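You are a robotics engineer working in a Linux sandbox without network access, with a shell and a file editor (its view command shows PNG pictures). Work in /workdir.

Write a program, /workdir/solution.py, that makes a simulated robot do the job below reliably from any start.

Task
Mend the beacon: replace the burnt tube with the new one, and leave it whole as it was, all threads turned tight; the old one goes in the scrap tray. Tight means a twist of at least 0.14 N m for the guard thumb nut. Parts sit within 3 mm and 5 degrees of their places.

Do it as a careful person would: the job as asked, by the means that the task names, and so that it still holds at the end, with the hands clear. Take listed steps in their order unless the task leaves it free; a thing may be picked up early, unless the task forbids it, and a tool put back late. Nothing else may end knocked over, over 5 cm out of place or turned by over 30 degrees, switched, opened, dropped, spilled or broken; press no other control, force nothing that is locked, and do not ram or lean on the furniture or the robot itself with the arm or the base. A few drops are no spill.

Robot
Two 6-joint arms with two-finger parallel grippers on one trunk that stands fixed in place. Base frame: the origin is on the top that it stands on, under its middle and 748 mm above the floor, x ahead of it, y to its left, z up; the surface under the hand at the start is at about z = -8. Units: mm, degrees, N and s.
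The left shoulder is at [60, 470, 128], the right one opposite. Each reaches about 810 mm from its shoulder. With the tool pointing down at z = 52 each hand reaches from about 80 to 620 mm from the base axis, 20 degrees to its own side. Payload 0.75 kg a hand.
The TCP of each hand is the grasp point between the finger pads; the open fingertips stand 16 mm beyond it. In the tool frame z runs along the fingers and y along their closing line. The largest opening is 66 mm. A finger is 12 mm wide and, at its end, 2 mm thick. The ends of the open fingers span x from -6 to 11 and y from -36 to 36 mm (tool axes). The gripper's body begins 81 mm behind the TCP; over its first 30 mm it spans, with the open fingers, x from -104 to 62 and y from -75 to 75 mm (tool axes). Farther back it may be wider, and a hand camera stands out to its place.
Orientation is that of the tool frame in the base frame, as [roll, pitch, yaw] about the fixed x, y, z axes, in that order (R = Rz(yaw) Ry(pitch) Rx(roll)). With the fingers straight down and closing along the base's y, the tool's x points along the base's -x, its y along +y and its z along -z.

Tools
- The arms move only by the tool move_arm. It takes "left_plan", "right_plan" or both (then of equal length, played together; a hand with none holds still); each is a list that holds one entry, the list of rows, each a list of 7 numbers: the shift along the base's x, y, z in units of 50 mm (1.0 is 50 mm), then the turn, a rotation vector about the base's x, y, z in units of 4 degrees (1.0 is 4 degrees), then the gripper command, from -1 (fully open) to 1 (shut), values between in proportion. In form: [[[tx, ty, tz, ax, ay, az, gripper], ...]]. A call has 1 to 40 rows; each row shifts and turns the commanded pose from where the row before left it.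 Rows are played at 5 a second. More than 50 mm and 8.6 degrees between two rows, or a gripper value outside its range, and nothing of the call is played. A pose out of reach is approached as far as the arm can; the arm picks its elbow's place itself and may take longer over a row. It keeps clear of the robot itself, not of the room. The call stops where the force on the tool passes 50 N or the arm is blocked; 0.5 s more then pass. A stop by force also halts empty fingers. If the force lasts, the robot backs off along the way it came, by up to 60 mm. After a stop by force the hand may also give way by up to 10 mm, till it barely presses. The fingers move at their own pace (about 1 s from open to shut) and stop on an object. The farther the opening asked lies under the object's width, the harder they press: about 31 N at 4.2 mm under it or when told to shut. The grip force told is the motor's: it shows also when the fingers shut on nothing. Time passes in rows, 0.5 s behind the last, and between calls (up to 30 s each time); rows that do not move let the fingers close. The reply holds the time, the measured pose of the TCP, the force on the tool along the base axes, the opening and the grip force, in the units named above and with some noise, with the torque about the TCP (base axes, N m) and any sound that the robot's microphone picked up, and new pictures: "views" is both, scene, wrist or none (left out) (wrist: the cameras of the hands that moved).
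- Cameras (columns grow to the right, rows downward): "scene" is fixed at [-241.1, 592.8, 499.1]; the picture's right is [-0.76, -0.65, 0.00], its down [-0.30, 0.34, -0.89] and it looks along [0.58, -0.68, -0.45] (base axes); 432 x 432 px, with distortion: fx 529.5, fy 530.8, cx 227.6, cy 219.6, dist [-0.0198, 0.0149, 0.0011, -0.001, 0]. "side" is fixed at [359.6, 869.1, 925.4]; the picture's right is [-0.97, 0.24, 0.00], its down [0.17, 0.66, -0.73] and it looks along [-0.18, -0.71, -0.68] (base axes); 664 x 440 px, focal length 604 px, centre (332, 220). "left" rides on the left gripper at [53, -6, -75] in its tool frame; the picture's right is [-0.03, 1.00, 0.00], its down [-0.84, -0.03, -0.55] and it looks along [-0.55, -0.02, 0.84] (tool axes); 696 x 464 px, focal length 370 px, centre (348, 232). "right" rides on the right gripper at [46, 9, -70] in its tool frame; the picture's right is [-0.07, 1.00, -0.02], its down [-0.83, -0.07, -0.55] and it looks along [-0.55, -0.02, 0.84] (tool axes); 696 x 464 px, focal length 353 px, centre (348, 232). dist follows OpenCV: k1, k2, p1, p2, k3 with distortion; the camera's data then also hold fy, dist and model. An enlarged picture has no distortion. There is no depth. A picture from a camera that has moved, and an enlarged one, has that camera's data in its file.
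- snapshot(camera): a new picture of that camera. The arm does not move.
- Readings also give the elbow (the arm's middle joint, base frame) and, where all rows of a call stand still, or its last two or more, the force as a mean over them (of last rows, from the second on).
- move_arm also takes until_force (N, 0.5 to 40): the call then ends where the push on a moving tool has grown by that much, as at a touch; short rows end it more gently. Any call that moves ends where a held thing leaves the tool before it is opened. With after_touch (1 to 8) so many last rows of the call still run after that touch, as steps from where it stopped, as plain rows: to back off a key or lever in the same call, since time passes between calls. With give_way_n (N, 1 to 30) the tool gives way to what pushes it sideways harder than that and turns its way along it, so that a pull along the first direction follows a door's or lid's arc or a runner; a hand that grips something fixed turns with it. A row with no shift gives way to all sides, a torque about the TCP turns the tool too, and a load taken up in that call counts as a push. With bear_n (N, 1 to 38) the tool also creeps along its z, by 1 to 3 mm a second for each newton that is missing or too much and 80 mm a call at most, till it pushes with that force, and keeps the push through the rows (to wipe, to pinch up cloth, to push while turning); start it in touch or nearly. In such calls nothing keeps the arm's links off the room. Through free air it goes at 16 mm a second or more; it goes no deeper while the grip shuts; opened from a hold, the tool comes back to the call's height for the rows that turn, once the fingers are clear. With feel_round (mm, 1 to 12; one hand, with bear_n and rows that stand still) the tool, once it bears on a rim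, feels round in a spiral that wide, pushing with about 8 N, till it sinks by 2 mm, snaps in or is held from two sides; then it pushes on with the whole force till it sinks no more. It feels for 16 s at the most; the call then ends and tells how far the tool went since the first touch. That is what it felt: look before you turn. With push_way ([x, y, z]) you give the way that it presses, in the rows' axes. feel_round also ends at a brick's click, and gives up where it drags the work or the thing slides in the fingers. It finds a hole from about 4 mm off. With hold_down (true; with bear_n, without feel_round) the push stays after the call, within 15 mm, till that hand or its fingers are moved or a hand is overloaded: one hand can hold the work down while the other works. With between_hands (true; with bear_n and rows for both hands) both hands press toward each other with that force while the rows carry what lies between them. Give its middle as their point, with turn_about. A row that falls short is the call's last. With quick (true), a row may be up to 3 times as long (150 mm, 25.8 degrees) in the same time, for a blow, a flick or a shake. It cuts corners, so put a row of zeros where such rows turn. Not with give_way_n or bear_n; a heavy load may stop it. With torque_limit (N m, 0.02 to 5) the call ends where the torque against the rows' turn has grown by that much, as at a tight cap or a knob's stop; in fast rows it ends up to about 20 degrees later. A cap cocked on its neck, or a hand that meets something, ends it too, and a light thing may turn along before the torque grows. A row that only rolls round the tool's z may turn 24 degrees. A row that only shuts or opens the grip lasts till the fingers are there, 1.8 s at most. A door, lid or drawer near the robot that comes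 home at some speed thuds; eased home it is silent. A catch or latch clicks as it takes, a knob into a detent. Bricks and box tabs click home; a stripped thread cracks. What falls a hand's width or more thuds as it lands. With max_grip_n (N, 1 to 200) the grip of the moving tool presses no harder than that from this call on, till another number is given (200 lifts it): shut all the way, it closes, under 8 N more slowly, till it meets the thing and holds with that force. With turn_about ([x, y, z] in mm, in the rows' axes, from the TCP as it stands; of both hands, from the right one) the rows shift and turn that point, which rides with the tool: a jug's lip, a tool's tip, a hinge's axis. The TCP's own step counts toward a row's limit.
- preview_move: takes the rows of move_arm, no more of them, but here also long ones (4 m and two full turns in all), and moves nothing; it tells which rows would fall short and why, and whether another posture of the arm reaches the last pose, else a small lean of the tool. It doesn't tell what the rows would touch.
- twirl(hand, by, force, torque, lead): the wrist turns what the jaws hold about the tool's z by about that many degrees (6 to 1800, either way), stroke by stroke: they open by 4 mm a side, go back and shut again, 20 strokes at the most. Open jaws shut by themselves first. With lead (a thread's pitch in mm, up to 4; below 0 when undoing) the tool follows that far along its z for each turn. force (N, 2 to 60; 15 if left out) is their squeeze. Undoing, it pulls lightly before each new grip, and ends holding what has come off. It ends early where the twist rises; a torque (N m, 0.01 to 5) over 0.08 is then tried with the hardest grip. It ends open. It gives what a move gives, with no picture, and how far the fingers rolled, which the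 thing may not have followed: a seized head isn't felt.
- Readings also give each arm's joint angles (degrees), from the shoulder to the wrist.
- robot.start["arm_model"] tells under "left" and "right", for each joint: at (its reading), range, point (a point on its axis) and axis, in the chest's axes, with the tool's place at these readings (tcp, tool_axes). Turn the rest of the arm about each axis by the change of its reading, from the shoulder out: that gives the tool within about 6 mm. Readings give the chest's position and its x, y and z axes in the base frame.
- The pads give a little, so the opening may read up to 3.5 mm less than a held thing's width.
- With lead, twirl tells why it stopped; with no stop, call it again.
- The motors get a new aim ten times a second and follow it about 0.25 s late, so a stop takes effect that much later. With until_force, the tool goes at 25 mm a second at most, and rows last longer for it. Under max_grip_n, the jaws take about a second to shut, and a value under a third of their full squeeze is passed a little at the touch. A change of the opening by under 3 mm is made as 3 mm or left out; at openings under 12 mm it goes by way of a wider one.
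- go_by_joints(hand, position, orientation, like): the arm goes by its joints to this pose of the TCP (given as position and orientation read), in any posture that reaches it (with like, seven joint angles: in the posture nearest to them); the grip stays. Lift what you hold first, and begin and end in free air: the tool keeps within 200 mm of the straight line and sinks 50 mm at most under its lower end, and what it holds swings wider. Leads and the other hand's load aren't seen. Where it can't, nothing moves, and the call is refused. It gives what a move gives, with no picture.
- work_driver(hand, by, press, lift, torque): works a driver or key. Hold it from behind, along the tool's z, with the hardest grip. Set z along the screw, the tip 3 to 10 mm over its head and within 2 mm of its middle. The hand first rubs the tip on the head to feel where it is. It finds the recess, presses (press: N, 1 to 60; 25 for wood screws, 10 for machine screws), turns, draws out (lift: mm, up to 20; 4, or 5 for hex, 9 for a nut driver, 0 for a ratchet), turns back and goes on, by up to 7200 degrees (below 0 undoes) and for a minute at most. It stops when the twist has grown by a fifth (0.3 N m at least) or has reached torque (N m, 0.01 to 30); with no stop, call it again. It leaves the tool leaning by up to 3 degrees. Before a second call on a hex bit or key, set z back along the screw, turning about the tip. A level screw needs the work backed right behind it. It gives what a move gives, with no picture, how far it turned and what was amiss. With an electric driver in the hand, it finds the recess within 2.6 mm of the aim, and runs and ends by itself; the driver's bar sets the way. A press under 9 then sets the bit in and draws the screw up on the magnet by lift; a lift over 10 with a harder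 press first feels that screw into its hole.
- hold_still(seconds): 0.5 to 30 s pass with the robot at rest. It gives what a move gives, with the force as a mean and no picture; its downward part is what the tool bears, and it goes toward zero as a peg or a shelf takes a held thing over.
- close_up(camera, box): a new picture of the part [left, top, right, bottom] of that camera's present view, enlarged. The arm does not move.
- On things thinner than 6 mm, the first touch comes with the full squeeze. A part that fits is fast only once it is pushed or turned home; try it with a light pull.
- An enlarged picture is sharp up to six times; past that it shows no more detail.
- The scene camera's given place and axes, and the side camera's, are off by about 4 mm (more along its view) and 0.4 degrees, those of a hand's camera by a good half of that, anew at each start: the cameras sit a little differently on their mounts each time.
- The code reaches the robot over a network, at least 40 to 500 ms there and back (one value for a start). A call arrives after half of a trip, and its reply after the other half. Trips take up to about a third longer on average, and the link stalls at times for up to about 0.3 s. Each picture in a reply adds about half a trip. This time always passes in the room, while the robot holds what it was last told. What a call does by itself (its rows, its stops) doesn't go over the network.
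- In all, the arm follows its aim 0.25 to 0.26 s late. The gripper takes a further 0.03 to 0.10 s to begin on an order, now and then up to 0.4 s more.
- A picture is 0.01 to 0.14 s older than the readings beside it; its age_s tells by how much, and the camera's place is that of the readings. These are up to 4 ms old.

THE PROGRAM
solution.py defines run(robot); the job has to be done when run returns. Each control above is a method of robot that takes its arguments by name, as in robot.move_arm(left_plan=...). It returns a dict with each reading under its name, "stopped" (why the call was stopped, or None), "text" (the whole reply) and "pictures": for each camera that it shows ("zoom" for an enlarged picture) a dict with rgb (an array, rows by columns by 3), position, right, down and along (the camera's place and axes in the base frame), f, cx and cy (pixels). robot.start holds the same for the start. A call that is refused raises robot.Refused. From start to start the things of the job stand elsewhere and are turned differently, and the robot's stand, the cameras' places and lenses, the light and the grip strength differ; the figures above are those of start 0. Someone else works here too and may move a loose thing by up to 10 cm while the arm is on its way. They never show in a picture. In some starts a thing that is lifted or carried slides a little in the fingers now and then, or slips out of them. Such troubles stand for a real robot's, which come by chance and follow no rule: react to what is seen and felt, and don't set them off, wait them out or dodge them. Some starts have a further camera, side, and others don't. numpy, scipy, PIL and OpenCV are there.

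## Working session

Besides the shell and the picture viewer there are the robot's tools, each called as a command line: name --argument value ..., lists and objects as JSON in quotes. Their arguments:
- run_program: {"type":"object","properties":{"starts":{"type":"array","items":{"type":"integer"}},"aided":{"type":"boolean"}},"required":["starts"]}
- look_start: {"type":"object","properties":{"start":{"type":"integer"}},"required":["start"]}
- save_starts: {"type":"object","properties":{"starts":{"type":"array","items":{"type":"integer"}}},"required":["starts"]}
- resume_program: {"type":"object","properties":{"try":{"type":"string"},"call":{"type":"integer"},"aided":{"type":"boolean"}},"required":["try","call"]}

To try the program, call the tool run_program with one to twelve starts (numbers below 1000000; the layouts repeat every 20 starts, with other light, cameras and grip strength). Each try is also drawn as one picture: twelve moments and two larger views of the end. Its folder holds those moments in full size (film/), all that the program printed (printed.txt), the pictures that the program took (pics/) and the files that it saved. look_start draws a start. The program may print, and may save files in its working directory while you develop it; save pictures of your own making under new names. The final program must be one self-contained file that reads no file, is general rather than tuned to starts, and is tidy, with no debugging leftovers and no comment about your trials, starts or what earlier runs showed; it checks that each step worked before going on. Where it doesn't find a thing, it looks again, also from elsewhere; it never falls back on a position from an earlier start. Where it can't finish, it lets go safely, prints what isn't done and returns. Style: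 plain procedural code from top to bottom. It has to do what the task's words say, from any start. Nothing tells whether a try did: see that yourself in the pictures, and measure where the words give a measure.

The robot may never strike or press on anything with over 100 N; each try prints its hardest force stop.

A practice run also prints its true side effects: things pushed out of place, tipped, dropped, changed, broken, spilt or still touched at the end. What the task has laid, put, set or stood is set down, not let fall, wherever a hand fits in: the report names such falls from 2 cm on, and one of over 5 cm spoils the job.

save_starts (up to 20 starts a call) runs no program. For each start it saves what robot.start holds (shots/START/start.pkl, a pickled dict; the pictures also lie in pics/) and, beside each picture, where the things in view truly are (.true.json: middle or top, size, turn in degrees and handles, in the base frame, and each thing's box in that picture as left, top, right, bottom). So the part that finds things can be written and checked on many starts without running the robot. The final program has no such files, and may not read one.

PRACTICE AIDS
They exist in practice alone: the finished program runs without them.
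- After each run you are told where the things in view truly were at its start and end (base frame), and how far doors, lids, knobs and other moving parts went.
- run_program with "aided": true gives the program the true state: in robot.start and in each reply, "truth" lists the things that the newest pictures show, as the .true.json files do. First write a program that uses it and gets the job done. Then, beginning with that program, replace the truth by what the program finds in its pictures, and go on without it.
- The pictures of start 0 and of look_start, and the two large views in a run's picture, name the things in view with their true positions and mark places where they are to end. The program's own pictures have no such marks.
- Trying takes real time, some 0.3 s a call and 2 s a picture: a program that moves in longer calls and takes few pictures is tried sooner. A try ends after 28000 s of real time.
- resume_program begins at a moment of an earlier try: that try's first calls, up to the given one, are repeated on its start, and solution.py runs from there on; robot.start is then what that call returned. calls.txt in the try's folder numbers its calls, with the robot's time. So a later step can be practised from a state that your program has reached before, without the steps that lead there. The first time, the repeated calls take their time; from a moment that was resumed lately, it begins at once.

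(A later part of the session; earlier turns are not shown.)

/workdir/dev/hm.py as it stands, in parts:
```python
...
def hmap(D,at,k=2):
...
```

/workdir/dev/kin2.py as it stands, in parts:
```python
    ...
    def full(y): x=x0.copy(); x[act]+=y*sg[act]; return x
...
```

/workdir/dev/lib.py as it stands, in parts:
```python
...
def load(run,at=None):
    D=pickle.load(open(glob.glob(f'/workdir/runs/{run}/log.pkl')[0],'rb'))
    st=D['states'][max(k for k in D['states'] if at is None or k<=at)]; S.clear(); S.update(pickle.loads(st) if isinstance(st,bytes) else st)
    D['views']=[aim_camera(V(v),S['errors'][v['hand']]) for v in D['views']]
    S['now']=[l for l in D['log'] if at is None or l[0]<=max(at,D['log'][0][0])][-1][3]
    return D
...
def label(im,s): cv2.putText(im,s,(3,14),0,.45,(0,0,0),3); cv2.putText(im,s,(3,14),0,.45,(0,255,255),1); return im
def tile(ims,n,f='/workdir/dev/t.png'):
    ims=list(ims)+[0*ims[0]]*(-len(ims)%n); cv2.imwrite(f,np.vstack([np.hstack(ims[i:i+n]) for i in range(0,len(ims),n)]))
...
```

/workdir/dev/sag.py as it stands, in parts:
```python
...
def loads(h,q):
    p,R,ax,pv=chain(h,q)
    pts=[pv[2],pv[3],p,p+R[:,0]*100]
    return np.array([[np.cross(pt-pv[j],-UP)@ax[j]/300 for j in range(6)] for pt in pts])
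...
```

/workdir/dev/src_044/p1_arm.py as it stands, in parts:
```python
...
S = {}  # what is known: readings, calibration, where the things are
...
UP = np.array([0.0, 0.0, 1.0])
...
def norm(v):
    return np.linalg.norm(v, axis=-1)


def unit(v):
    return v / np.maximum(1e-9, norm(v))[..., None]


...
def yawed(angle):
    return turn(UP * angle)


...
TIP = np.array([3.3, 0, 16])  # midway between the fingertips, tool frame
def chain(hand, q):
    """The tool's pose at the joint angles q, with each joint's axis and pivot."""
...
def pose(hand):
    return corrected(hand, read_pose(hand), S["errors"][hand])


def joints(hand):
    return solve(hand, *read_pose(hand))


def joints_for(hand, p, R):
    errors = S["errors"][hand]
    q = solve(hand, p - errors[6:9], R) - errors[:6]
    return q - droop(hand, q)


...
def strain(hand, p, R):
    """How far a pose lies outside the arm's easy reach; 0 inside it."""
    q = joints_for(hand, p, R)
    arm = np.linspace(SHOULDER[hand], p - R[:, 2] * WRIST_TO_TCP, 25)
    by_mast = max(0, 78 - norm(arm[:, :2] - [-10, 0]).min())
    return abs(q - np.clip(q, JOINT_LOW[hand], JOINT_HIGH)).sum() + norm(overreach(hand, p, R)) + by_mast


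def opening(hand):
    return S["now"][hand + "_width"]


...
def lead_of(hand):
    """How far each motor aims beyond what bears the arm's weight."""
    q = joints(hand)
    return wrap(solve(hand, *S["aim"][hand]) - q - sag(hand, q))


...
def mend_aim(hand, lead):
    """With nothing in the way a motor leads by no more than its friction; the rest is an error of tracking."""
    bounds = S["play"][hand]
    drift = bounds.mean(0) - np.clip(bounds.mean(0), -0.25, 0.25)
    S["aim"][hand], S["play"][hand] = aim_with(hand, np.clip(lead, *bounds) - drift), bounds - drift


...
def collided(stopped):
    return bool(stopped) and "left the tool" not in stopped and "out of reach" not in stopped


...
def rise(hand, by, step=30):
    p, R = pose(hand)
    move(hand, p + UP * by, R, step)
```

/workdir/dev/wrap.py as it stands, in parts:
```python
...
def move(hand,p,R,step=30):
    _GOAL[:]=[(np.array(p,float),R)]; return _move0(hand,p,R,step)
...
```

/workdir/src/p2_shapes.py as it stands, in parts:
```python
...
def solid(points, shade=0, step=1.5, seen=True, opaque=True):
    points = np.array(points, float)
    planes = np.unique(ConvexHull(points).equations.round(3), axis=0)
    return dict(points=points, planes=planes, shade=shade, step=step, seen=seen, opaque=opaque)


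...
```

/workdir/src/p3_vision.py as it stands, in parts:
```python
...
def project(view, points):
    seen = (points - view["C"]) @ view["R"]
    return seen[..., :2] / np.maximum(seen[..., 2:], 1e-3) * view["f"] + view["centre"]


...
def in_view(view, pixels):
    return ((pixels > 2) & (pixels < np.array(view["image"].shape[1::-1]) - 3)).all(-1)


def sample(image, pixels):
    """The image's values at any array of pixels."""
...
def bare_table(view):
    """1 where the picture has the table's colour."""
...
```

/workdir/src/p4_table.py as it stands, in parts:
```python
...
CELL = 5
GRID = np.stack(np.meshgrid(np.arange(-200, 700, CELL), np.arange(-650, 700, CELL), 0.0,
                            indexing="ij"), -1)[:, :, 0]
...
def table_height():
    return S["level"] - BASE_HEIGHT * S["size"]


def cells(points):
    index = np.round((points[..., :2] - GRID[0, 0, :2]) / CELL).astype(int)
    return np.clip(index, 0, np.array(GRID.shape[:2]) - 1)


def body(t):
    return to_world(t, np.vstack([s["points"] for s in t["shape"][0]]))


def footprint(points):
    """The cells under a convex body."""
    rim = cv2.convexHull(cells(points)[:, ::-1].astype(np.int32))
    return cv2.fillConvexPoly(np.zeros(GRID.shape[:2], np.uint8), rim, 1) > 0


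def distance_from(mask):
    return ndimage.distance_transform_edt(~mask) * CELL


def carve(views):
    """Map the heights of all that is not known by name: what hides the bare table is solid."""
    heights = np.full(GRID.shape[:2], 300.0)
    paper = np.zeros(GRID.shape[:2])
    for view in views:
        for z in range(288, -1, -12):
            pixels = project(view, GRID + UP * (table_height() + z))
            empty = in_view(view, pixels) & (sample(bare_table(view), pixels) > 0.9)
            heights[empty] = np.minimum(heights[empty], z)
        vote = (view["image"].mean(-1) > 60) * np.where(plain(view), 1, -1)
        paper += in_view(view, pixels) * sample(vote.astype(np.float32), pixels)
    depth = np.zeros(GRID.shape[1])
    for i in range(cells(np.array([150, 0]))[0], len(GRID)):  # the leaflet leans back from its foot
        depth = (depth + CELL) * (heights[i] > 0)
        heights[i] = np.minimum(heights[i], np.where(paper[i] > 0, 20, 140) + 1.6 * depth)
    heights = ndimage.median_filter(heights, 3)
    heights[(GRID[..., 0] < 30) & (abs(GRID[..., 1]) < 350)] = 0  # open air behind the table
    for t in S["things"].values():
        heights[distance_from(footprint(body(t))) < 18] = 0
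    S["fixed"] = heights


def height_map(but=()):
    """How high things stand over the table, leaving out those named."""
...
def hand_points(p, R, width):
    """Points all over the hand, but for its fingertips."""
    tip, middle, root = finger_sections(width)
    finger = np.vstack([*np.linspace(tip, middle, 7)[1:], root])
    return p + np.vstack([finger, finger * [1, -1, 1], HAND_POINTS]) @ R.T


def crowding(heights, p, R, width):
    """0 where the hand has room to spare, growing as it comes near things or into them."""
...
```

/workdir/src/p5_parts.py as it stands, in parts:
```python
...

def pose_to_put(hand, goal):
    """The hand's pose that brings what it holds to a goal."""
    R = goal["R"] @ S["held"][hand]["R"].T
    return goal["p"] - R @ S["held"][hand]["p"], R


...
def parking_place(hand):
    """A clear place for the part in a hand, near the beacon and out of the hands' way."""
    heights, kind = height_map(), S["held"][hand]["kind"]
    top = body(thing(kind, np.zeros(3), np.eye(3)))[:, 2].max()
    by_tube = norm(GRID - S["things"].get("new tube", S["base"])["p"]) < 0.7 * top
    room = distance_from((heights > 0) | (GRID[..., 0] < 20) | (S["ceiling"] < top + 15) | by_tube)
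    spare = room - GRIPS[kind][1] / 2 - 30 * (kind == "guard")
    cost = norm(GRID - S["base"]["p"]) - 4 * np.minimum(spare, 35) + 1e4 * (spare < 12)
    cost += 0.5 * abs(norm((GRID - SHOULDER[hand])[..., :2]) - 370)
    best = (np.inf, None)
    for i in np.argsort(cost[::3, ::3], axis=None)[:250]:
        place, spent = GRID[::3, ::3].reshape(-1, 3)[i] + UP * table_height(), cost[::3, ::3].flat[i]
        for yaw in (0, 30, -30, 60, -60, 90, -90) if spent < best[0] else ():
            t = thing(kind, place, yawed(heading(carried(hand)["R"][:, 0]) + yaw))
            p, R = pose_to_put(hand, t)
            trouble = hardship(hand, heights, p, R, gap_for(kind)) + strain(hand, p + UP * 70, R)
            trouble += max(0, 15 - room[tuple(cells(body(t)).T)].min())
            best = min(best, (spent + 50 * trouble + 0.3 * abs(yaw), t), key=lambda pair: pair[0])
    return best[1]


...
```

```bash
cd /workdir && cp -r src dev/src_045 && python - <<'E'
import sys; sys.path.insert(0,'dev'); from ed import *
put('''
def slope_leaflet(heights, table):
    """The leaflet is a wide board that leans back from a straight foot; bare table may show beneath it."""
    foot = ndimage.binary_opening(heights > 0, np.ones((12, 1))) & np.roll(S["top"], 1, 0) & (GRID[..., 0] > 100)
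    inner = GRID[foot & (distance_from(~table) > 20)]
    lines = [(abs((inner @ yawed(yaw))[:, 0] - x).clip(0, 12).sum(), yaw, x)
             for yaw in range(-40, 41) for x in range(100, 700, 4)]
    _, yaw, x = min(lines)
    depth, along, _ = np.moveaxis(GRID @ yawed(yaw) - [x, 0, 0], -1, 0)
    ends = np.sort(along[foot & (abs(depth) < 15)])
    ends = max(np.split(ends, np.flatnonzero(np.diff(ends) > 110) + 1), key=len)
    if len(ends) * CELL > 180:
        board = (depth > 0) & (depth < 210) & (along > ends[0] - 10) & (along < ends[-1] + 10)
        heights[board] = 12 + 1.6 * depth[board]
''',after='distance_from')
put('''
def carve(views):
    """Map the heights of all that is not known by name: what hides the bare table is solid."""
    heights = np.full(GRID.shape[:2], 300.0)
    for view in views:
        for z in range(288, -1, -12):
            pixels = project(view, GRID + UP * (table_height() + z))
            empty = in_view(view, pixels) & (sample(bare_table(view), pixels) > 0.9)
            heights[empty] = np.minimum(heights[empty], z)
    heights = ndimage.median_filter(heights, 3)
    for t in S["things"].values():
        heights[distance_from(footprint(body(t))) < 18] = 0
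    patches = ndimage.label(ndimage.binary_opening(heights == 0, iterations=2))[0]
    S["top"] = patches == patches[tuple(cells(S["base"]["p"]))]
    table = footprint(GRID[S["top"]])
    heights[~table & (GRID[..., 0] > 200)] = 600  # walls
    slope_leaflet(heights, table)
    heights[(GRID[..., 0] < 30) & (abs(GRID[..., 1]) < 350)] = 0  # round the mast there is only air
    S["fixed"] = heights
''')
E
cat > dev/maps.py <<'E'
"""maps.py RUN...: redo carve from the logged views -> dev/t.png"""
__name__='x'
exec(open('/workdir/dev/hm.py').read())
ims=[]
for r in sys.argv[1:]:
    say=open(f'/workdir/runs/{r}/say.txt').read()
    D=load(r,None); at=min(k for k,s in D['states'].items() if 'tray' in s['things'])
    S.clear(); S.update(D['states'][at]); S['now']=[l for l in D['log'] if l[0]<=at][-1][3]
    views=[v for v in D['views'] if v['n']<=at]
    t0=time.time(); carve(views); print(r,at,len(views),round(time.time()-t0,1))
    im=hmap(D,at); top=cv2.resize(np.uint8(S['top']),None,fx=2,fy=2,interpolation=0)[::-1,::-1]>0
    im[(im==235).all(-1)&~top]=170
    ims.append(cv2.resize(label(im,r),None,fx=.75,fy=.75,interpolation=cv2.INTER_AREA))
tile(ims,4)
E
time python dev/maps.py 044_start40 045_start41 045_start42 045_start43 044_start44 045_start45 045_start46 045_start47 045_start48 044_start29 044_start50 044_start31 045_start52 044_start33 045_start54 045_start55 045_start56 044_start37 044_start58 045_start59 | tail -3
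```

```text
044_start37 52 22 1.9
044_start58 52 22 2.0
045_start59 52 22 2.0
real	0m44.314s
user	0m43.506s
sys	0m0.936s
```

View /workdir/dev/t.png

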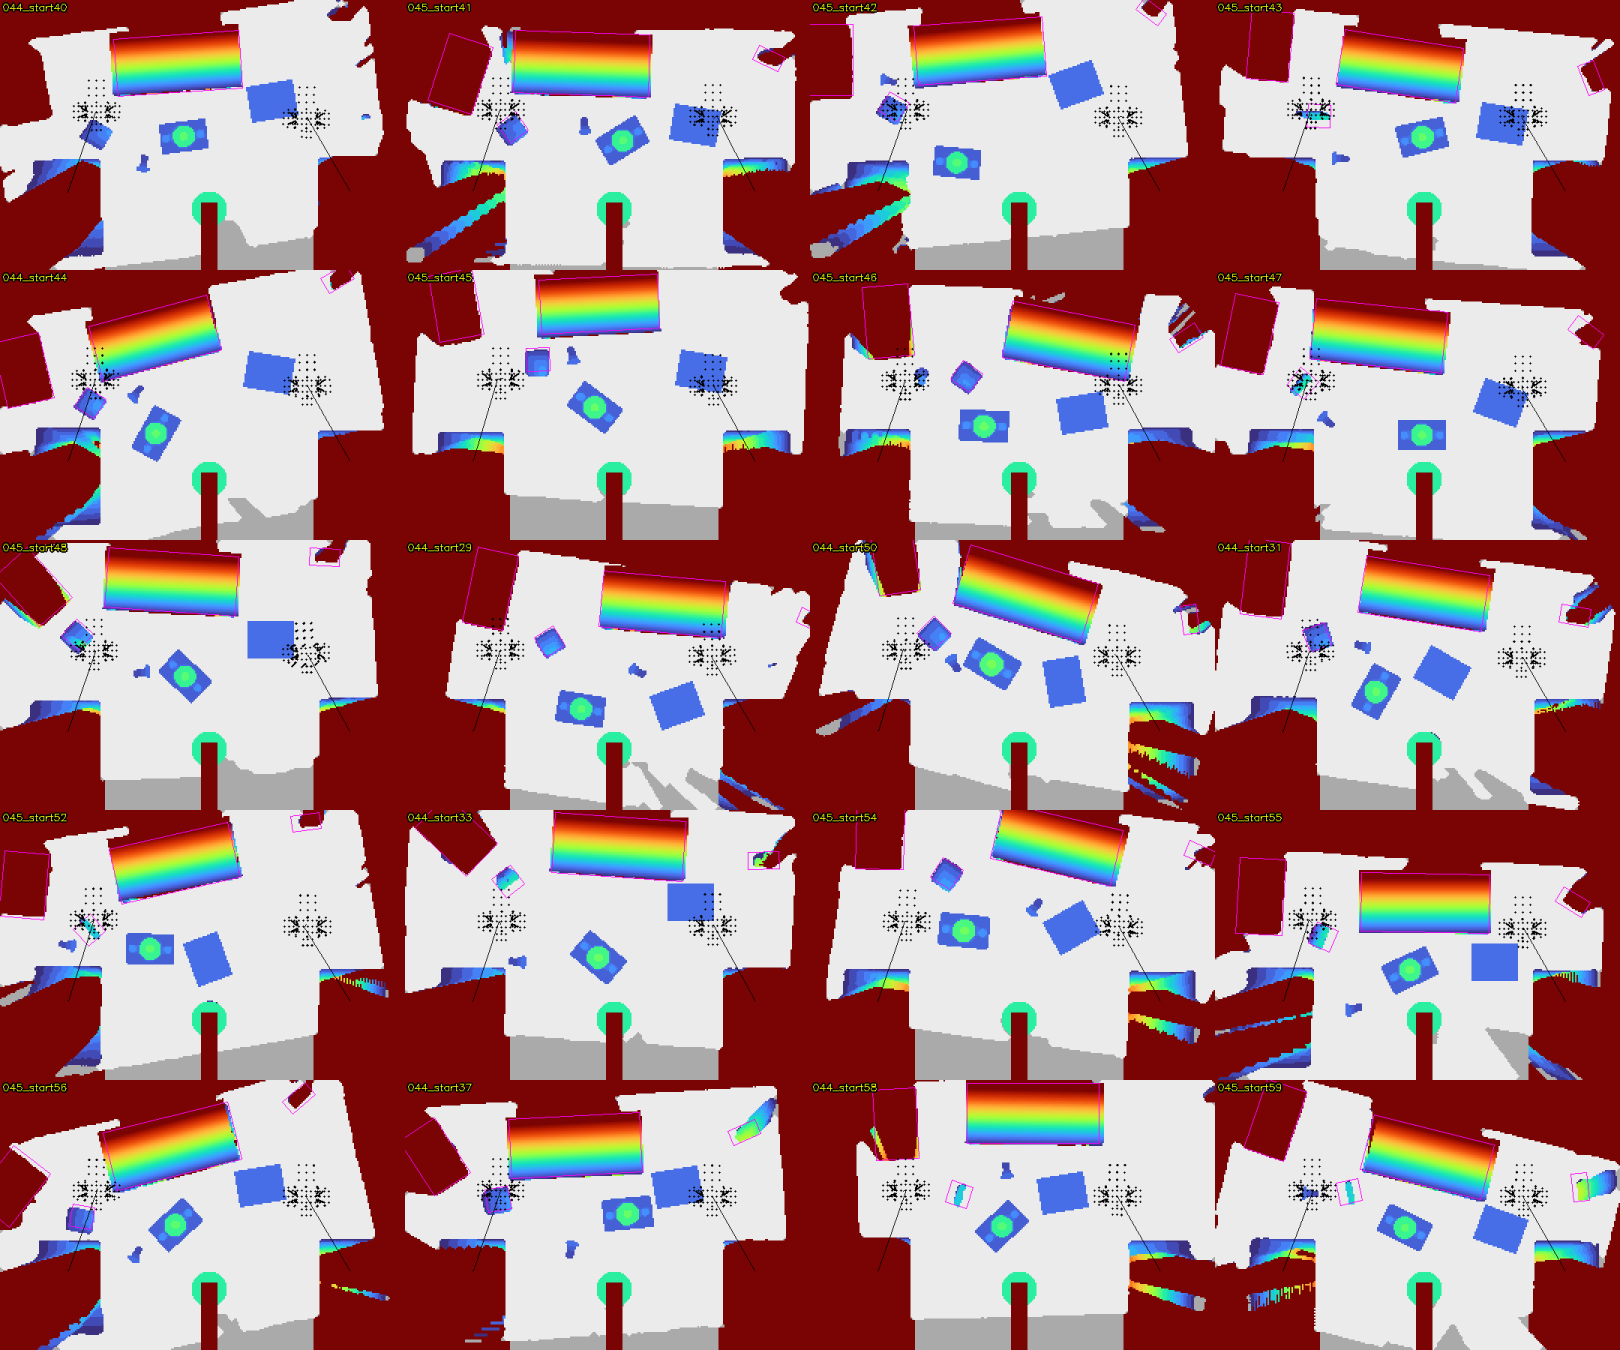

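```bash
cd /workdir && python - <<'E'
import sys; sys.path.insert(0,'dev'); from ed import *
sub('board = (depth > 0) & (depth < 210)','board = (depth > -15) & (depth < 210)')
sub('heights[board] = 12 + 1.6 * depth[board]','heights[board] = np.maximum(0, 8 + 1.6 * depth[board])')
E
cat dev/trace.txt; echo; tail -22 runs/045_start42/say.txt | cut -c1-220; echo; grep -n -A45 DROP runs/045_start52/say.txt | grep -v MARK | cut -c1-200 | tail -60
```

```text
look_round* stand_up* pick_up look_closely find_tray take_off* pull_tube* scrap_tube* put_on* screw_on* turn_tight* turn_off spin sight_on_beacon sink find lift_nut wrench push_home find_base choose_stance
 tug unwedge tighten

[1012 1324s]   pick_up(first nut (left right)) -> None
[1020 1339s]   look_closely(left first nut) -> None
[1026 1352s]   look_closely(left first nut) -> <nut [179.9 222.   39. ] yaw 16.9 tilt 89.9 m 0.71>
[1026 1352s]   find(left first nut) -> <nut [179.9 222.   39. ] yaw 16.9 tilt 89.9 m 0.71>
[1030 1359s]   pick_up(first nut (left right)) -> None
[1038 1372s]   look_closely(left first nut) -> None
[1044 1385s]   look_closely(left first nut) -> <nut [160.6 170.9  39.2] yaw -178.6 tilt 88.4 m 0.63>
[1044 1385s]   find(left first nut) -> <nut [160.6 170.9  39.2] yaw -178.6 tilt 88.4 m 0.63>
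[1049 1395s]   !  stopped in row 1 (left hand): the held thing left the tool; the comman [-0.02, 0.0]
[1054 1400s]   !  stopped in row 1 (left hand): the held thing left the tool; the comman [-0.01, -0.01]
[1058 1404s]   pick_up(first nut (left right)) -> None
[1065 1417s]   look_closely(left first nut) -> <nut [163.3 178.7  39.3] yaw -175.1 tilt 88.8 m 0.60>
[1065 1417s]   find(left first nut) -> <nut [163.3 178.7  39.3] yaw -175.1 tilt 88.8 m 0.60>
[1074 1431s]   !  stopped in row 1 (left hand): the held thing left the tool; the comman [0.17, 0.03]
[1079 1436s]   pick_up(first nut (left right)) -> None
[1083 1444s]   look_closely(left first nut) -> None
[1092 1462s]   look_closely(left first nut) -> None
[1097 1475s]   look_closely(left first nut) -> <nut [122.2 227.4  39.4] yaw 106.6 tilt 87.6 m 0.70>
[1097 1475s]   find(left first nut) -> <nut [122.2 227.4  39.4] yaw 106.6 tilt 87.6 m 0.70>
[1100 1482s]   !  stopped in row 3 (left hand): the force on the tool passed its limit a [-0.01, -0.01]
[1102 1485s] MARK end
[1102 1485s] real 1379.6893830299377 cpu 116.416108936

67:[680 1150s] DROP lens 0 [103.41 204.91 145.83]
68-[681 1157s]   ! thud  [-0.08, 0.03]
69-[686 1164s]   sight_on_beacon(left lens 0) -> None
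71-[689 1168s]   look_closely(left lens) -> None
72-[693 1182s]   look_closely(left lens) -> None
73-[697 1198s]   look_closely(left lens) -> <lens [ 27.6 324.4  -2.2] yaw 0.0 tilt 0.1 m 0.90>
74-[697 1198s]   find(left lens) -> <lens [ 27.6 324.4  -2.2] yaw 0.0 tilt 0.1 m 0.90>
75-[697 1198s]   stand_up(lens) -> <lens [ 27.6 324.4  -2.2] yaw 0.0 tilt 0.1 m 0.90>
76-[725 1247s]   sink(left [241.54 196.42  78.98] A) -> False
77-[742 1265s]   sink(left [241.22 196.79  78.93] A) -> False
78-[759 1283s]   sink(left [242.37 196.85  79.1 ] A) -> False
79-[771 1295s]   sink(left [241.78 197.52  78.69] A) -> False
80-[812 1339s]   sink(left [239.98 196.76  78.88] A) -> False
81-[825 1352s]   sink(left [240.77 195.65  79.5 ] A) -> False
82-[839 1367s]   sink(left [242.46 196.83  79.49] A) -> False
83-[851 1380s]   sink(left [241.5  198.63  80.04] A) -> False
84-[862 1392s]   sink(left [239.34 198.84  79.78] A) -> False
85-[873 1403s]   sink(left [237.8  197.07  80.01] A) -> False
86-[885 1416s]   sink(left [238.81 195.24  80.14] A) -> False
87-[896 1427s]   sink(left [240.69 194.99  79.97] A) -> False
89-[914 1451s]   look_closely(left lens) -> <lens [ 99.5 186.9  -2.8] yaw -97.7 tilt 0.1 m 0.85>
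90-[914 1451s]   find(left lens) -> <lens [ 99.5 186.9  -2.8] yaw -97.7 tilt 0.1 m 0.85>
91-[914 1451s]   stand_up(lens) -> <lens [ 99.5 186.9  -2.8] yaw -97.7 tilt 0.1 m 0.85>
92-[939 1482s]   sink(left [244.2  196.05  78.53] A) -> False
93-[963 1507s]   sink(left [243.52 196.44  78.2 ] A) -> False
94-[982 1527s]   sink(left [244.33 195.9   78.51] A) -> False
95-[995 1540s]   sink(left [243.71 197.14  78.08] A) -> False
96-[1008 1553s]   sink(left [242.28 196.39  78.25] A) -> False
97-[1021 1566s]   sink(left [243.35 195.2   78.31] A) -> False
98-[1034 1580s]   sink(left [245.22 195.93  78.82] A) -> False
99-[1046 1592s]   sink(left [244.21 198.01  78.43] A) -> False
100-[1071 1619s]   sink(left [241.68 197.7   78.69] A) -> False
101-[1084 1632s]   sink(left [240.6  196.47  79.07] A) -> False
102-[1095 1644s]   sink(left [241.02 194.68  79.94] A) -> False
103-[1106 1655s]   sink(left [242.94 194.6   79.88] A) -> False
105-[1125 1680s]   look_closely(left lens) -> <lens [ 99.6 187.3  -2.3] yaw -97.7 tilt 0.1 m 0.84>
106-[1125 1680s]   find(left lens) -> <lens [ 99.6 187.3  -2.3] yaw -97.7 tilt 0.1 m 0.84>
107-[1125 1680s]   stand_up(lens) -> <lens [ 99.6 187.3  -2.3] yaw -97.7 tilt 0.1 m 0.84>
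108-[1150 1711s]   sink(left [242.46 195.96  78.17] A) -> False
109-[1162 1722s]   sink(left [242.09 196.23  77.51] A) -> False
110-[1174 1735s]   sink(left [243.02 196.52  77.49] A) -> False
111-[1192 1754s]   sink(left [242.58 197.07  77.73] A) -> False
112-[1205 1767s]   sink(left [241.06 196.26  77.68] A) -> False
```

```bash
cd /workdir && grep -n -i "tray\|DROP" runs/045_start59/say.txt | cut -c1-200; cat dev/mv.py; cat dev/ov.py; cat dev/lg.py
```

```text
36:[411 869s] DROP dome 1 [ 84.02 -81.27 164.56]
54:[555 1120s] DROP ring 1 [178.21 200.3   70.77]
66:[650 1299s] DROP burnt tube 1 [ 313.71 -335.73  327.92]
68:[657 1313s]   find_tray(right) -> ({..} {..})
81:[732 1440s] DROP ring 0 [172.56 202.55 125.59]
"""mv.py RUN:n,n,n ... : chosen views with their best fit -> dev/t.png"""
import os
exec(open('/workdir/dev/lib.py').read())
ims=[];K=float(os.environ.get('K',.55))
for a in sys.argv[1:]:
    r,ns=a.split(':'); D=load(r)
    for n in map(int,ns.split(',')):
        v=min(D['views'],key=lambda v:abs(v['n']-n)); fs=sorted([f for f in D['fits'] if f['view']==v['id']],key=lambda f:-f['match'])[:1]
        ims.append(label(draw(v,[f['px'] for f in fs],K),'%s %d %s '%(r[9:],v['n'],v['hand'][0])+' '.join('%s:%.2f'%(f['kind'],f['match']) for f in fs)))
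tile(ims,int(os.environ.get('N',4)))
"""ov.py RUN [from to] [filter]  : tile views with their fits -> dev/t.png (env K scale, N columns, CROP)"""
import os
exec(open('/workdir/dev/lib.py').read())
a=sys.argv[1:]
D=load(a[0]+'*' if len(a[0])<4 else a[0])
lo,hi=(int(a[1]),int(a[2])) if len(a)>2 else (0,10**6)
flt=a[3] if len(a)>3 else ''
K=float(os.environ.get('K',.7)); ims=[]
for v in D['views']:
    if not lo<=v['n']<=hi: continue
    fs=[f for f in D['fits'] if f['view']==v['id']]
    if flt and not any(flt in ' '.join(f['who']) for f in fs): continue
    im=draw(v,[] if os.environ.get('RAW') else [f['px'] for f in fs[-3:]],K)
    if os.environ.get('CROP'):
        c=[int(float(x)*K) for x in os.environ['CROP'].split(',')]; im=im[c[1]:c[3],c[0]:c[2]].copy()
    ims.append(label(im,'%d %s '%(v['n'],v['hand'][0])+' '.join('%s:%.2f'%(f['kind'],f['match']) for f in fs[-3:])))
ims=ims[::int(os.environ.get('STEP',1))]
print(len(ims)); tile(ims,min(len(ims),int(os.environ.get('N',3))))
"""lg.py RUN from to : per-call poses"""
exec(open('/workdir/dev/lib.py').read())
a=sys.argv[1:]; D=load(a[0]); lo,hi=int(a[1]),int(a[2])
for n,c,k,r in D['log']:
    if lo<=n<=hi and c!='snapshot':
      S['now']=r
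      for h in HANDS:
        if h+'_plan' in k or k.get('hand')==h:
            rows=np.array(k[h+'_plan'][0]) if h+'_plan' in k else np.zeros((1,7)); p,R=pose(h)
            print(n,h[0],'r%d'%len(rows),'d',(rows[:,:3].sum(0)*50).round(1),'tip',(p+R@TIP).round(1),'miss',(p+R@TIP-r['goal'][0]-r['goal'][1]@TIP).round(1) if r.get('goal') else '-','q',joints(h).round(0),'F',r[h+'_ft_force'],'T',r[h+'_ft_torque'][2],'w',r[h+'_width'],r[h+'_grasp_force'],r['stopped'] or '', r['lead'][h].round(1).ravel() if len(a)>3 else '')
```

```bash
cd /workdir && grep -n -A14 DROP runs/045_start42/say.txt | grep -v MARK | cut -c1-160 | tail -16; K=.55 python dev/mv.py 045_start59:654,657 045_start52:697,725 045_start42:1026,1044,1065,1097; python - <<'E'
exec(open('/workdir/dev/lib.py').read())
for r,nm in(('045_start52','lens'),('045_start42','nut')):
    D=load(r); last=None
    for l in D['log'][-420:]:
        c=[(t.get('centre'),t.get('tilt')) for t in l[3].get('truth') or [] if nm in t['name']]
        if c and c!=last and l[0]%9==0: print(l[0],c); last=c
E
```

```text
100-[831 1133s]   sink(left [160.51 216.69  78.1 ] A) -> True
101-[838 1140s]   sight_on_beacon(left lens 0) -> <lens [156.7 216.6  29.3] yaw -82.4 tilt 0.4 m 0.93>
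102-[838 1140s]   put_on(left lens) -> None
104-[869 1168s]   sink(left [161.19 216.81  88.07] A) -> True
--
116:[959 1250s] DROP first nut 1 [159.19  86.87  89.47]
117-[966 1262s]   sight_on_beacon(left nut 60) -> <nut [164.2 161.2  36.6] yaw -82.5 tilt 0.6 m 0.50>
118-[966 1262s]   put_on(left first nut 60) -> None
119-[969 1265s]   sight_on_beacon(left nut 60) -> <nut [164.2 160.3  36.2] yaw -82.6 tilt 1.3 m 0.51>
121-[976 1271s]   choose_stance(60) -> left
122-[980 1275s]   sight_on_beacon(left nut 60) -> <nut [164.8 158.1  34. ] yaw -82.5 tilt 0.2 m 0.53>
124-[987 1281s]   choose_stance(60) -> left
125-[991 1285s]   sight_on_beacon(left nut 60) -> None
126-[991 1285s]   choose_stance(60) -> left
129-[1004 1307s]   look_closely(left first nut) -> None
130-[1008 1316s]   look_closely(left first nut) -> <nut [134.5 241.2  39.1] yaw -102.5 tilt 89.9 m 0.74>
1575 [([91.0, 190.0, 23.0], 180)]
1584 [([91.0, 192.0, 113.0], 180)]
1593 [([232.0, 202.0, 107.0], 180)]
1602 [([231.0, 201.0, 112.0], 180)]
1611 [([231.0, 201.0, 116.0], 180)]
1620 [([232.0, 200.0, 113.0], 180)]
1629 [([232.0, 201.0, 107.0], 179)]
1638 [([231.0, 202.0, 113.0], 180)]
1647 [([232.0, 200.0, 107.0], 179)]
1656 [([231.0, 202.0, 110.0], 180)]
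1665 [([231.0, 200.0, 106.0], 180)]
1674 [([232.0, 199.0, 107.0], 179)]
1683 [([234.0, 201.0, 110.0], 179)]
1692 [([234.0, 199.0, 107.0], 179)]
1701 [([234.0, 200.0, 107.0], 180)]
1710 [([232.0, 201.0, 107.0], 179)]
1719 [([230.0, 202.0, 114.0], 180)]
1728 [([232.0, 200.0, 114.0], 179)]
1737 [([228.0, 200.0, 107.0], 179)]
1746 [([230.0, 198.0, 107.0], 179)]
1755 [([232.0, 198.0, 110.0], 179)]
1764 [([91.0, 194.0, 42.0], 180)]
1773 [([91.0, 190.0, 23.0], 180)]
1791 [([211.0, 204.0, 118.0], 180)]
1800 [([231.0, 200.0, 106.0], 180)]
1809 [([231.0, 201.0, 108.0], 180)]
1818 [([232.0, 200.0, 107.0], 180)]
1827 [([232.0, 200.0, 110.0], 180)]
1836 [([232.0, 203.0, 111.0], 180)]
1845 [([231.0, 202.0, 112.0], 180)]
1854 [([232.0, 201.0, 107.0], 180)]
1863 [([230.0, 201.0, 113.0], 179)]
1872 [([231.0, 200.0, 107.0], 180)]
1881 [([232.0, 199.0, 106.0], 180)]
1890 [([231.0, 200.0, 110.0], 180)]
1899 [([231.0, 199.0, 106.0], 180)]
1908 [([234.0, 201.0, 112.0], 180)]
1917 [([233.0, 202.0, 107.0], 180)]
1926 [([232.0, 200.0, 113.0], 180)]
1935 [([233.0, 201.0, 106.0], 180)]
1944 [([231.0, 202.0, 107.0], 180)]
1953 [([229.0, 201.0, 107.0], 180)]
1962 [([229.0, 198.0, 111.0], 180)]
1971 [([232.0, 201.0, 115.0], 180)]
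1980 [([233.0, 197.0, 115.0], 180)]
1989 [([92.0, 191.0, 23.0], 180)]
684 [([71.0, 116.0, 5.0], 0), ([160.0, 84.0, 5.0], 0)]
963 [([71.0, 116.0, 5.0], 0), ([214.0, -111.0, 7.0], 90)]
```

View /workdir/dev/t.png

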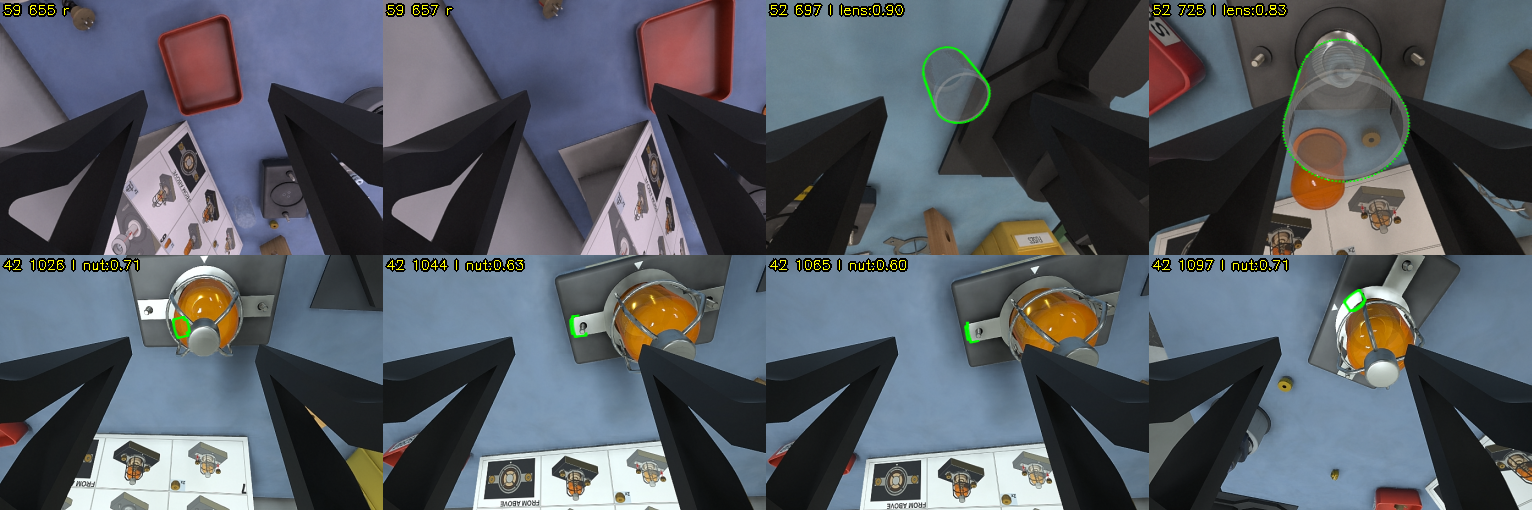

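```bash
cd /workdir && cat dev/jump.py; cat dev/so.py; grep -h "find_base\|  find(" runs/03[46]*/say.txt runs/044*/say.txt | grep -v "new tube" | wc -l; for r in runs/03[46]* runs/04[45]*; do echo -n "$(basename $r): "; grep "find_base\|  find(\|DROP" $r/say.txt | sed -E 's/.*(find_base|DROP|find\([a-z ]*\)).*/\1/' | uniq -c | head -5| tr -s ' ' | tr '\n' ';' | sed 's/find//g; s/left //g'; echo; done
```

```text
"""jump.py RUNPREFIX: things that moved while not held; slides in the fingers"""
exec(open('/workdir/dev/lib.py').read())
for r in sorted(glob.glob('/workdir/runs/%s_*'%sys.argv[1])):
    try: D=pickle.load(open(r+'/log.pkl','rb'))
    except Exception: continue
    last={}; near={}
    for n,c,k,rep in D['log']:
        tips=[np.array(rep[h+'_position']) for h in HANDS]
        for name,(p,_) in last.items(): near[name]=min(near.get(name,999),min(norm(p-t) for t in tips))
        if c!='snapshot': continue
        for t in rep.get('truth') or []:
            name=t['name']
            if 'nut' in name or 'centre' not in t: continue
            p=np.array(t['centre'])
            if name in last and norm(p-last[name][0])>12 and near[name]>(75 if 'base' not in name else 0): print(r.split('/')[-1],last[name][1],n,name,last[name][0],p,'hand came within %.0f'%near[name])
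            last[name]=p,n; near[name]=999
    st=D['states']; ks=sorted(st)
    for a,b in zip(ks,ks[1:]):
        if isinstance(st[a],bytes): continue
        for h,t in st[a].get('held',{}).items():
            u=st[b]['held'].get(h)
            if u and (norm(u['p']-t['p'])>3.5 or norm(u['R'][:,2]-t['R'][:,2])>.07): print('   slide',r.split('/')[-1],b,t['name'],(u['p']-t['p']).round(1),round(float(np.degrees(norm(u['R'][:,2]-t['R'][:,2]))),1))
"""so.py RUNPREFIX..: lost holds"""
exec(open('/workdir/dev/lib.py').read())
for pre in sys.argv[1:]:
  for r in sorted(glob.glob('/workdir/runs/%s_*'%pre)):
    D=pickle.load(open(r+'/log.pkl','rb')); out=[]
    for i,(n,c,k,now) in enumerate(D['log']):
        st=D['states'].get(n-1); 
        if isinstance(st,bytes): st=pickle.loads(st)
        if not st: continue
        for h,t in st.get('held',{}).items():
            if now[h+'_width']<0.6*GRIPS[t['kind']][1] or 'left the tool' in (now['stopped'] or ''):
                out.append((n,t['name'],now[h+'_width'],now[h+'_position'],D['log'][i-1][3][h+'_position']))
    print(r.split('/')[-1],out)
18
034_start10:  3 (new tube);
034_start11:  4 (new tube); 3 _base;
034_start12:  3 (new tube); 3 _base;
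034_start13:  4 (new tube);
034_start15:  2 (new tube);
034_start17:  1 (new tube); 2 (right new tube);
034_start18:  4 (new tube);
034_start19:  4 (new tube); 3 _base;
034_start6:  3 (new tube);
034_start7:  3 (new tube); 3 _base;
034_start8:  3 (new tube);
034_start9:  3 (new tube); 1 (lens); 1 (new tube);
036_start20:  3 (new tube);
036_start21:  1 (new tube); 3 (right new tube);
036_start22:  3 (new tube); 1 (lens); 1 (new tube);
036_start23:  3 (new tube); 1 _base;
036_start24:  7 (new tube);
036_start25:  4 (new tube);
036_start27:  3 (new tube); 1 (dome);
036_start30:  3 (new tube);
036_start34:  1 (right new tube); 5 (new tube);
036_start35:  4 (new tube);
036_start36:  4 (new tube); 1 (lens);
036_start38:  4 (new tube);
044_start26:  1 (new tube);
044_start28:  3 (new tube);
044_start29:  4 (new tube);
044_start31:  4 (new tube);
044_start32:  3 (new tube);
044_start33:  4 (new tube);
044_start37:  1 (new tube); 2 (right new tube); 1 (right ring);
044_start39:  3 (new tube);
044_start40:  3 (new tube);
044_start44:  4 (new tube);
044_start50:  4 (new tube);
044_start58:  7 (new tube);
045_start41:  1 (new tube); 3 (right new tube); 6 (right ring);
045_start42:  3 (new tube); 1 DROP; 1 (ring); 1 (new tube); 1 (ring);
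045_start43:  2 (new tube); 1 DROP; 2 (second nut); 1 DROP; 1 (guard);
045_start45:  3 (new tube); 1 DROP;
045_start46:  2 (new tube); 1 DROP; 1 (second nut); 1 DROP; 10 (lens);
045_start47:  2 (new tube); 1 DROP; 4 (second nut); 1 DROP; 1 (guard);
045_start48:  2 (new tube); 1 DROP; 1 (second nut); 1 (new tube); 1 DROP;
045_start52:  3 (new tube); 1 DROP; 6 (lens);
045_start54:  1 (right new tube); 2 (new tube); 1 DROP; 1 (second nut); 1 DROP;
045_start55:  3 (new tube);
045_start56:  2 (new tube);
045_start59:  3 (new tube); 1 DROP; 2 (dome); 1 DROP; 1 (ring);
```

```bash
cd /workdir && for p in 034 036 044 045; do python dev/jump.py $p | grep -v slide | awk '{print}' ; done | python -c "
import sys,re,numpy as np
for l in sys.stdin:
    v=re.findall(r'\[([^\]]*)\]',l); a,b=[np.array(x.split(),float) for x in v]
    d=np.linalg.norm((a-b)[:2])
    if d>28 and abs(a[2]-b[2])<6: print(l.split('[')[0],a[:2],b[:2],int(d))
"
```

```text
034_start10 67 69 new tube  [274. 224.] [ 95. 101.] 217
034_start10 474 490 leaflet  [512. -22.] [543. -39.] 35
034_start10 492 494 burnt tube  [ 272. -216.] [ 147. -153.] 139
034_start10 494 496 burnt tube  [ 147. -153.] [ 308. -143.] 161
034_start12 78 93 fuse bin  [441. 617.] [446. 646.] 29
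034_start13 67 69 new tube  [185. 320.] [299. 213.] 156
034_start15 537 539 burnt tube  [ 254. -249.] [ 135. -185.] 135
034_start15 539 541 burnt tube  [ 135. -185.] [ 260. -235.] 134
034_start15 541 543 burnt tube  [ 260. -235.] [ 144. -167.] 134
034_start18 70 81 fuse bin  [543. 412.] [515. 472.] 66
034_start19 67 69 new tube  [316. 388.] [418. 313.] 126
036_start21 65 69 new tube  [273.  99.] [ 90. -65.] 245
036_start21 488 490 burnt tube  [ 337. -370.] [ 188. -200.] 226
036_start21 490 492 burnt tube  [ 188. -200.] [ 428. -295.] 258
036_start23 522 524 burnt tube  [ 196. -193.] [ 442. -284.] 262
036_start25 483 485 burnt tube  [ 403. -403.] [ 293. -209.] 223
036_start27 487 489 burnt tube  [ 332. -351.] [ 168. -195.] 226
036_start27 489 491 burnt tube  [ 168. -195.] [ 417. -268.] 259
036_start34 65 67 new tube  [368. -49.] [143.  84.] 261
036_start34 533 535 burnt tube  [ 383. -264.] [ 205. -115.] 232
036_start35 67 71 new tube  [ 28. 242.] [390. 282.] 364
036_start36 515 517 burnt tube  [ 418. -274.] [ 245. -107.] 240
036_start38 68 72 new tube  [402.  41.] [346. 310.] 274
036_start38 552 554 burnt tube  [ 396. -235.] [212. -88.] 235
044_start28 522 524 burnt tube  [ 420. -308.] [ 268. -130.] 234
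044_start29 66 68 new tube  [261. -76.] [278. 113.] 189
044_start29 573 575 burnt tube  [  94. -153.] [ 288. -157.] 194
044_start31 515 517 burnt tube  [ 347. -125.] [133. -25.] 236
044_start33 68 72 new tube  [186. 321.] [298. 211.] 156
044_start33 580 582 burnt tube  [ 426. -369.] [ 301. -165.] 239
044_start37 474 476 burnt tube  [ 404. -310.] [ 244. -139.] 234
044_start37 476 478 burnt tube  [ 244. -139.] [ 494. -232.] 266
044_start39 65 67 new tube  [314. 395.] [418. 314.] 131
044_start39 551 553 burnt tube  [ 333. -293.] [ 110. -151.] 264
044_start39 555 557 burnt tube  [ 356. -235.] [ 113. -211.] 244
044_start44 67 69 new tube  [282. 246.] [296. 113.] 133
044_start44 538 540 burnt tube  [ 419. -298.] [ 259. -126.] 234
044_start50 520 522 burnt tube  [ 321. -222.] [ 118. -116.] 229
044_start58 613 615 burnt tube  [ 397. -233.] [207. -87.] 239
045_start42 761 765 clear inner lens  [ 43. 221.] [320. 184.] 279
045_start54 66 68 new tube  [369. -46.] [143.   8.] 232
```

```bash
cd /workdir && cat > dev/mover.py <<'E'
"""mover.py PREFIX..: things that moved between two sightings without having been held"""
exec(open('/workdir/dev/lib.py').read())
for pre in sys.argv[1:]:
  for r in sorted(glob.glob('/workdir/runs/%s_*'%pre)):
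    try: D=pickle.load(open(r+'/log.pkl','rb'))
    except Exception: continue
    last={}
    for n,c,k,rep in D['log']:
        st=D['states'].get(n-1,{})
        if isinstance(st,bytes): st=pickle.loads(st)
        kinds=[{'ring':'reflector'}.get(t['kind'],t['kind']) for t in st.get('held',{}).values()]
        for name in list(last):
            if any(kd in name and not(kd=='guard' and 'nut' in name) for kd in kinds): del last[name]
        if c!='snapshot': continue
        now={}
        for t in rep.get('truth') or []:
            if 'centre' in t and not any(kd in t['name'] for kd in kinds): now.setdefault(t['name'],[]).append(np.array(t['centre']))
        for name,ps in now.items():
            if 'nut' in name and len(ps)<2: continue
            if name in last:
                for p,q in zip(ps,last[name][0]):
                    if norm((p-q)[:2])>25 and abs(p[2]-q[2])<4: print(r.split('/')[-1],last[name][1],n,name,q[:2],p[:2],int(norm(p-q)))
            last[name]=ps,n
E
python dev/mover.py 034 036 044 045 | head -70
```

```text
034_start10 474 490 leaflet [512. -22.] [543. -39.] 35
034_start12 78 93 fuse bin [441. 617.] [446. 646.] 29
034_start18 70 81 fuse bin [543. 412.] [515. 472.] 66
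036_start27 708 713 amber dome [283.  25.] [272. 106.] 81
036_start36 606 663 clear inner lens [ 73. 100.] [116.  23.] 88
044_start28 1222 1231 guard thumb nut [212.  43.] [238.  25.] 31
044_start37 605 613 reflector ring [ 223. -183.] [ 167. -143.] 68
044_start44 1285 1293 guard thumb nut [222. 169.] [231. 196.] 28
044_start58 1425 1433 guard thumb nut [256.  19.] [270.  43.] 27
045_start41 636 641 reflector ring [ 98. -96.] [  7. -81.] 92
045_start42 127 135 guard thumb nut [163. 263.] [133. 267.] 30
```

```bash
cd /workdir && python - <<'E'
import sys; sys.path.insert(0,'dev'); from ed import *
put('''
def levels_along(hand, heights, route):
    """How high the TCP has to be, point by point along a route of poses, to clear what is below."""
    points = np.vstack([hand_points(0, np.eye(3), opening(hand)), TIP])
    if hand in S["held"]:
        points = np.vstack([points, body(S["held"][hand])])
    corners, levels = [np.r_[p, joints_for(hand, p, R)] for p, R in route], []
    for stop in np.linspace(corners[:-1], corners[1:], 24 // (len(route) - 1)).reshape(-1, 9):
        around = points @ chain(hand, stop[3:])[1].T
        levels.append((heights[tuple(cells(stop[:3] + around).T)] - around[:, 2]).max() + table_height() + 10)
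    return np.array(levels)


def plan_route(hand, p, R):
    """The stages of a way to a pose: no higher than it takes, and round what is too tall."""
    heights, highest = ndimage.maximum_filter(height_map(), 5), table_height() + 240
    start = pose(hand)
    halfway = chain(hand, (joints(hand) + joints_for(hand, p, R)) / 2)[1]
    best = (np.inf, None, None)
    for aside in (0, 60, -60, 130, -130):
        corner = (start[0] + p) / 2 + unit(np.cross(p - start[0], UP)) * aside, halfway
        route = [start, corner, (p, R)] if aside else [start, (p, R)]
        cost = 2 + strain(hand, *corner) if aside else 0
        if cost < best[0]:
            levels = levels_along(hand, heights, route)
            best = min(best, (cost + (levels > highest).sum(), route, levels), key=lambda way: way[0])
    level = max(min(start[0][2], p[2]), min(best[2].max(), highest))
    stages = [(np.r_[at[:2], level], turned) for at, turned in best[1]]
    return stages[int(level < start[0][2] + 3):len(stages) - (level < p[2] + 3)] + [(p, R)]


def travel(hand, p, R):
    """Go to a pose. On meeting something, go back and try once more, slowly and from higher up."""
    step = 12 if crowding(S["fixed"], p, R, opening(hand)) > 10 else 30
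    for _ in range(2):
        for stage in plan_route(hand, p, R):
            before = pose(hand)
            stopped = move(hand, *stage, step)
            if "left the tool" in stopped:
                stopped = move(hand, *stage, step)
            if collided(stopped):
                break
            mend_aim(hand, lead_of(hand))
        else:
            return
        step = 10
        move(hand, *before, step)
        rise(hand, 50)
    raise RuntimeError("an arm met something on its way")
''',after='pose_to_put')
E
sed -n '/^def plan_route/,/^def go_home/p' src/p5_parts.py | head -5
```

```text
def plan_route(hand, p, R):
    """The stages of a way to a pose: no higher than it takes, and round what is too tall."""
    heights, highest = ndimage.maximum_filter(height_map(), 5), table_height() + 240
    start = pose(hand)
    halfway = chain(hand, (joints(hand) + joints_for(hand, p, R)) / 2)[1]
```

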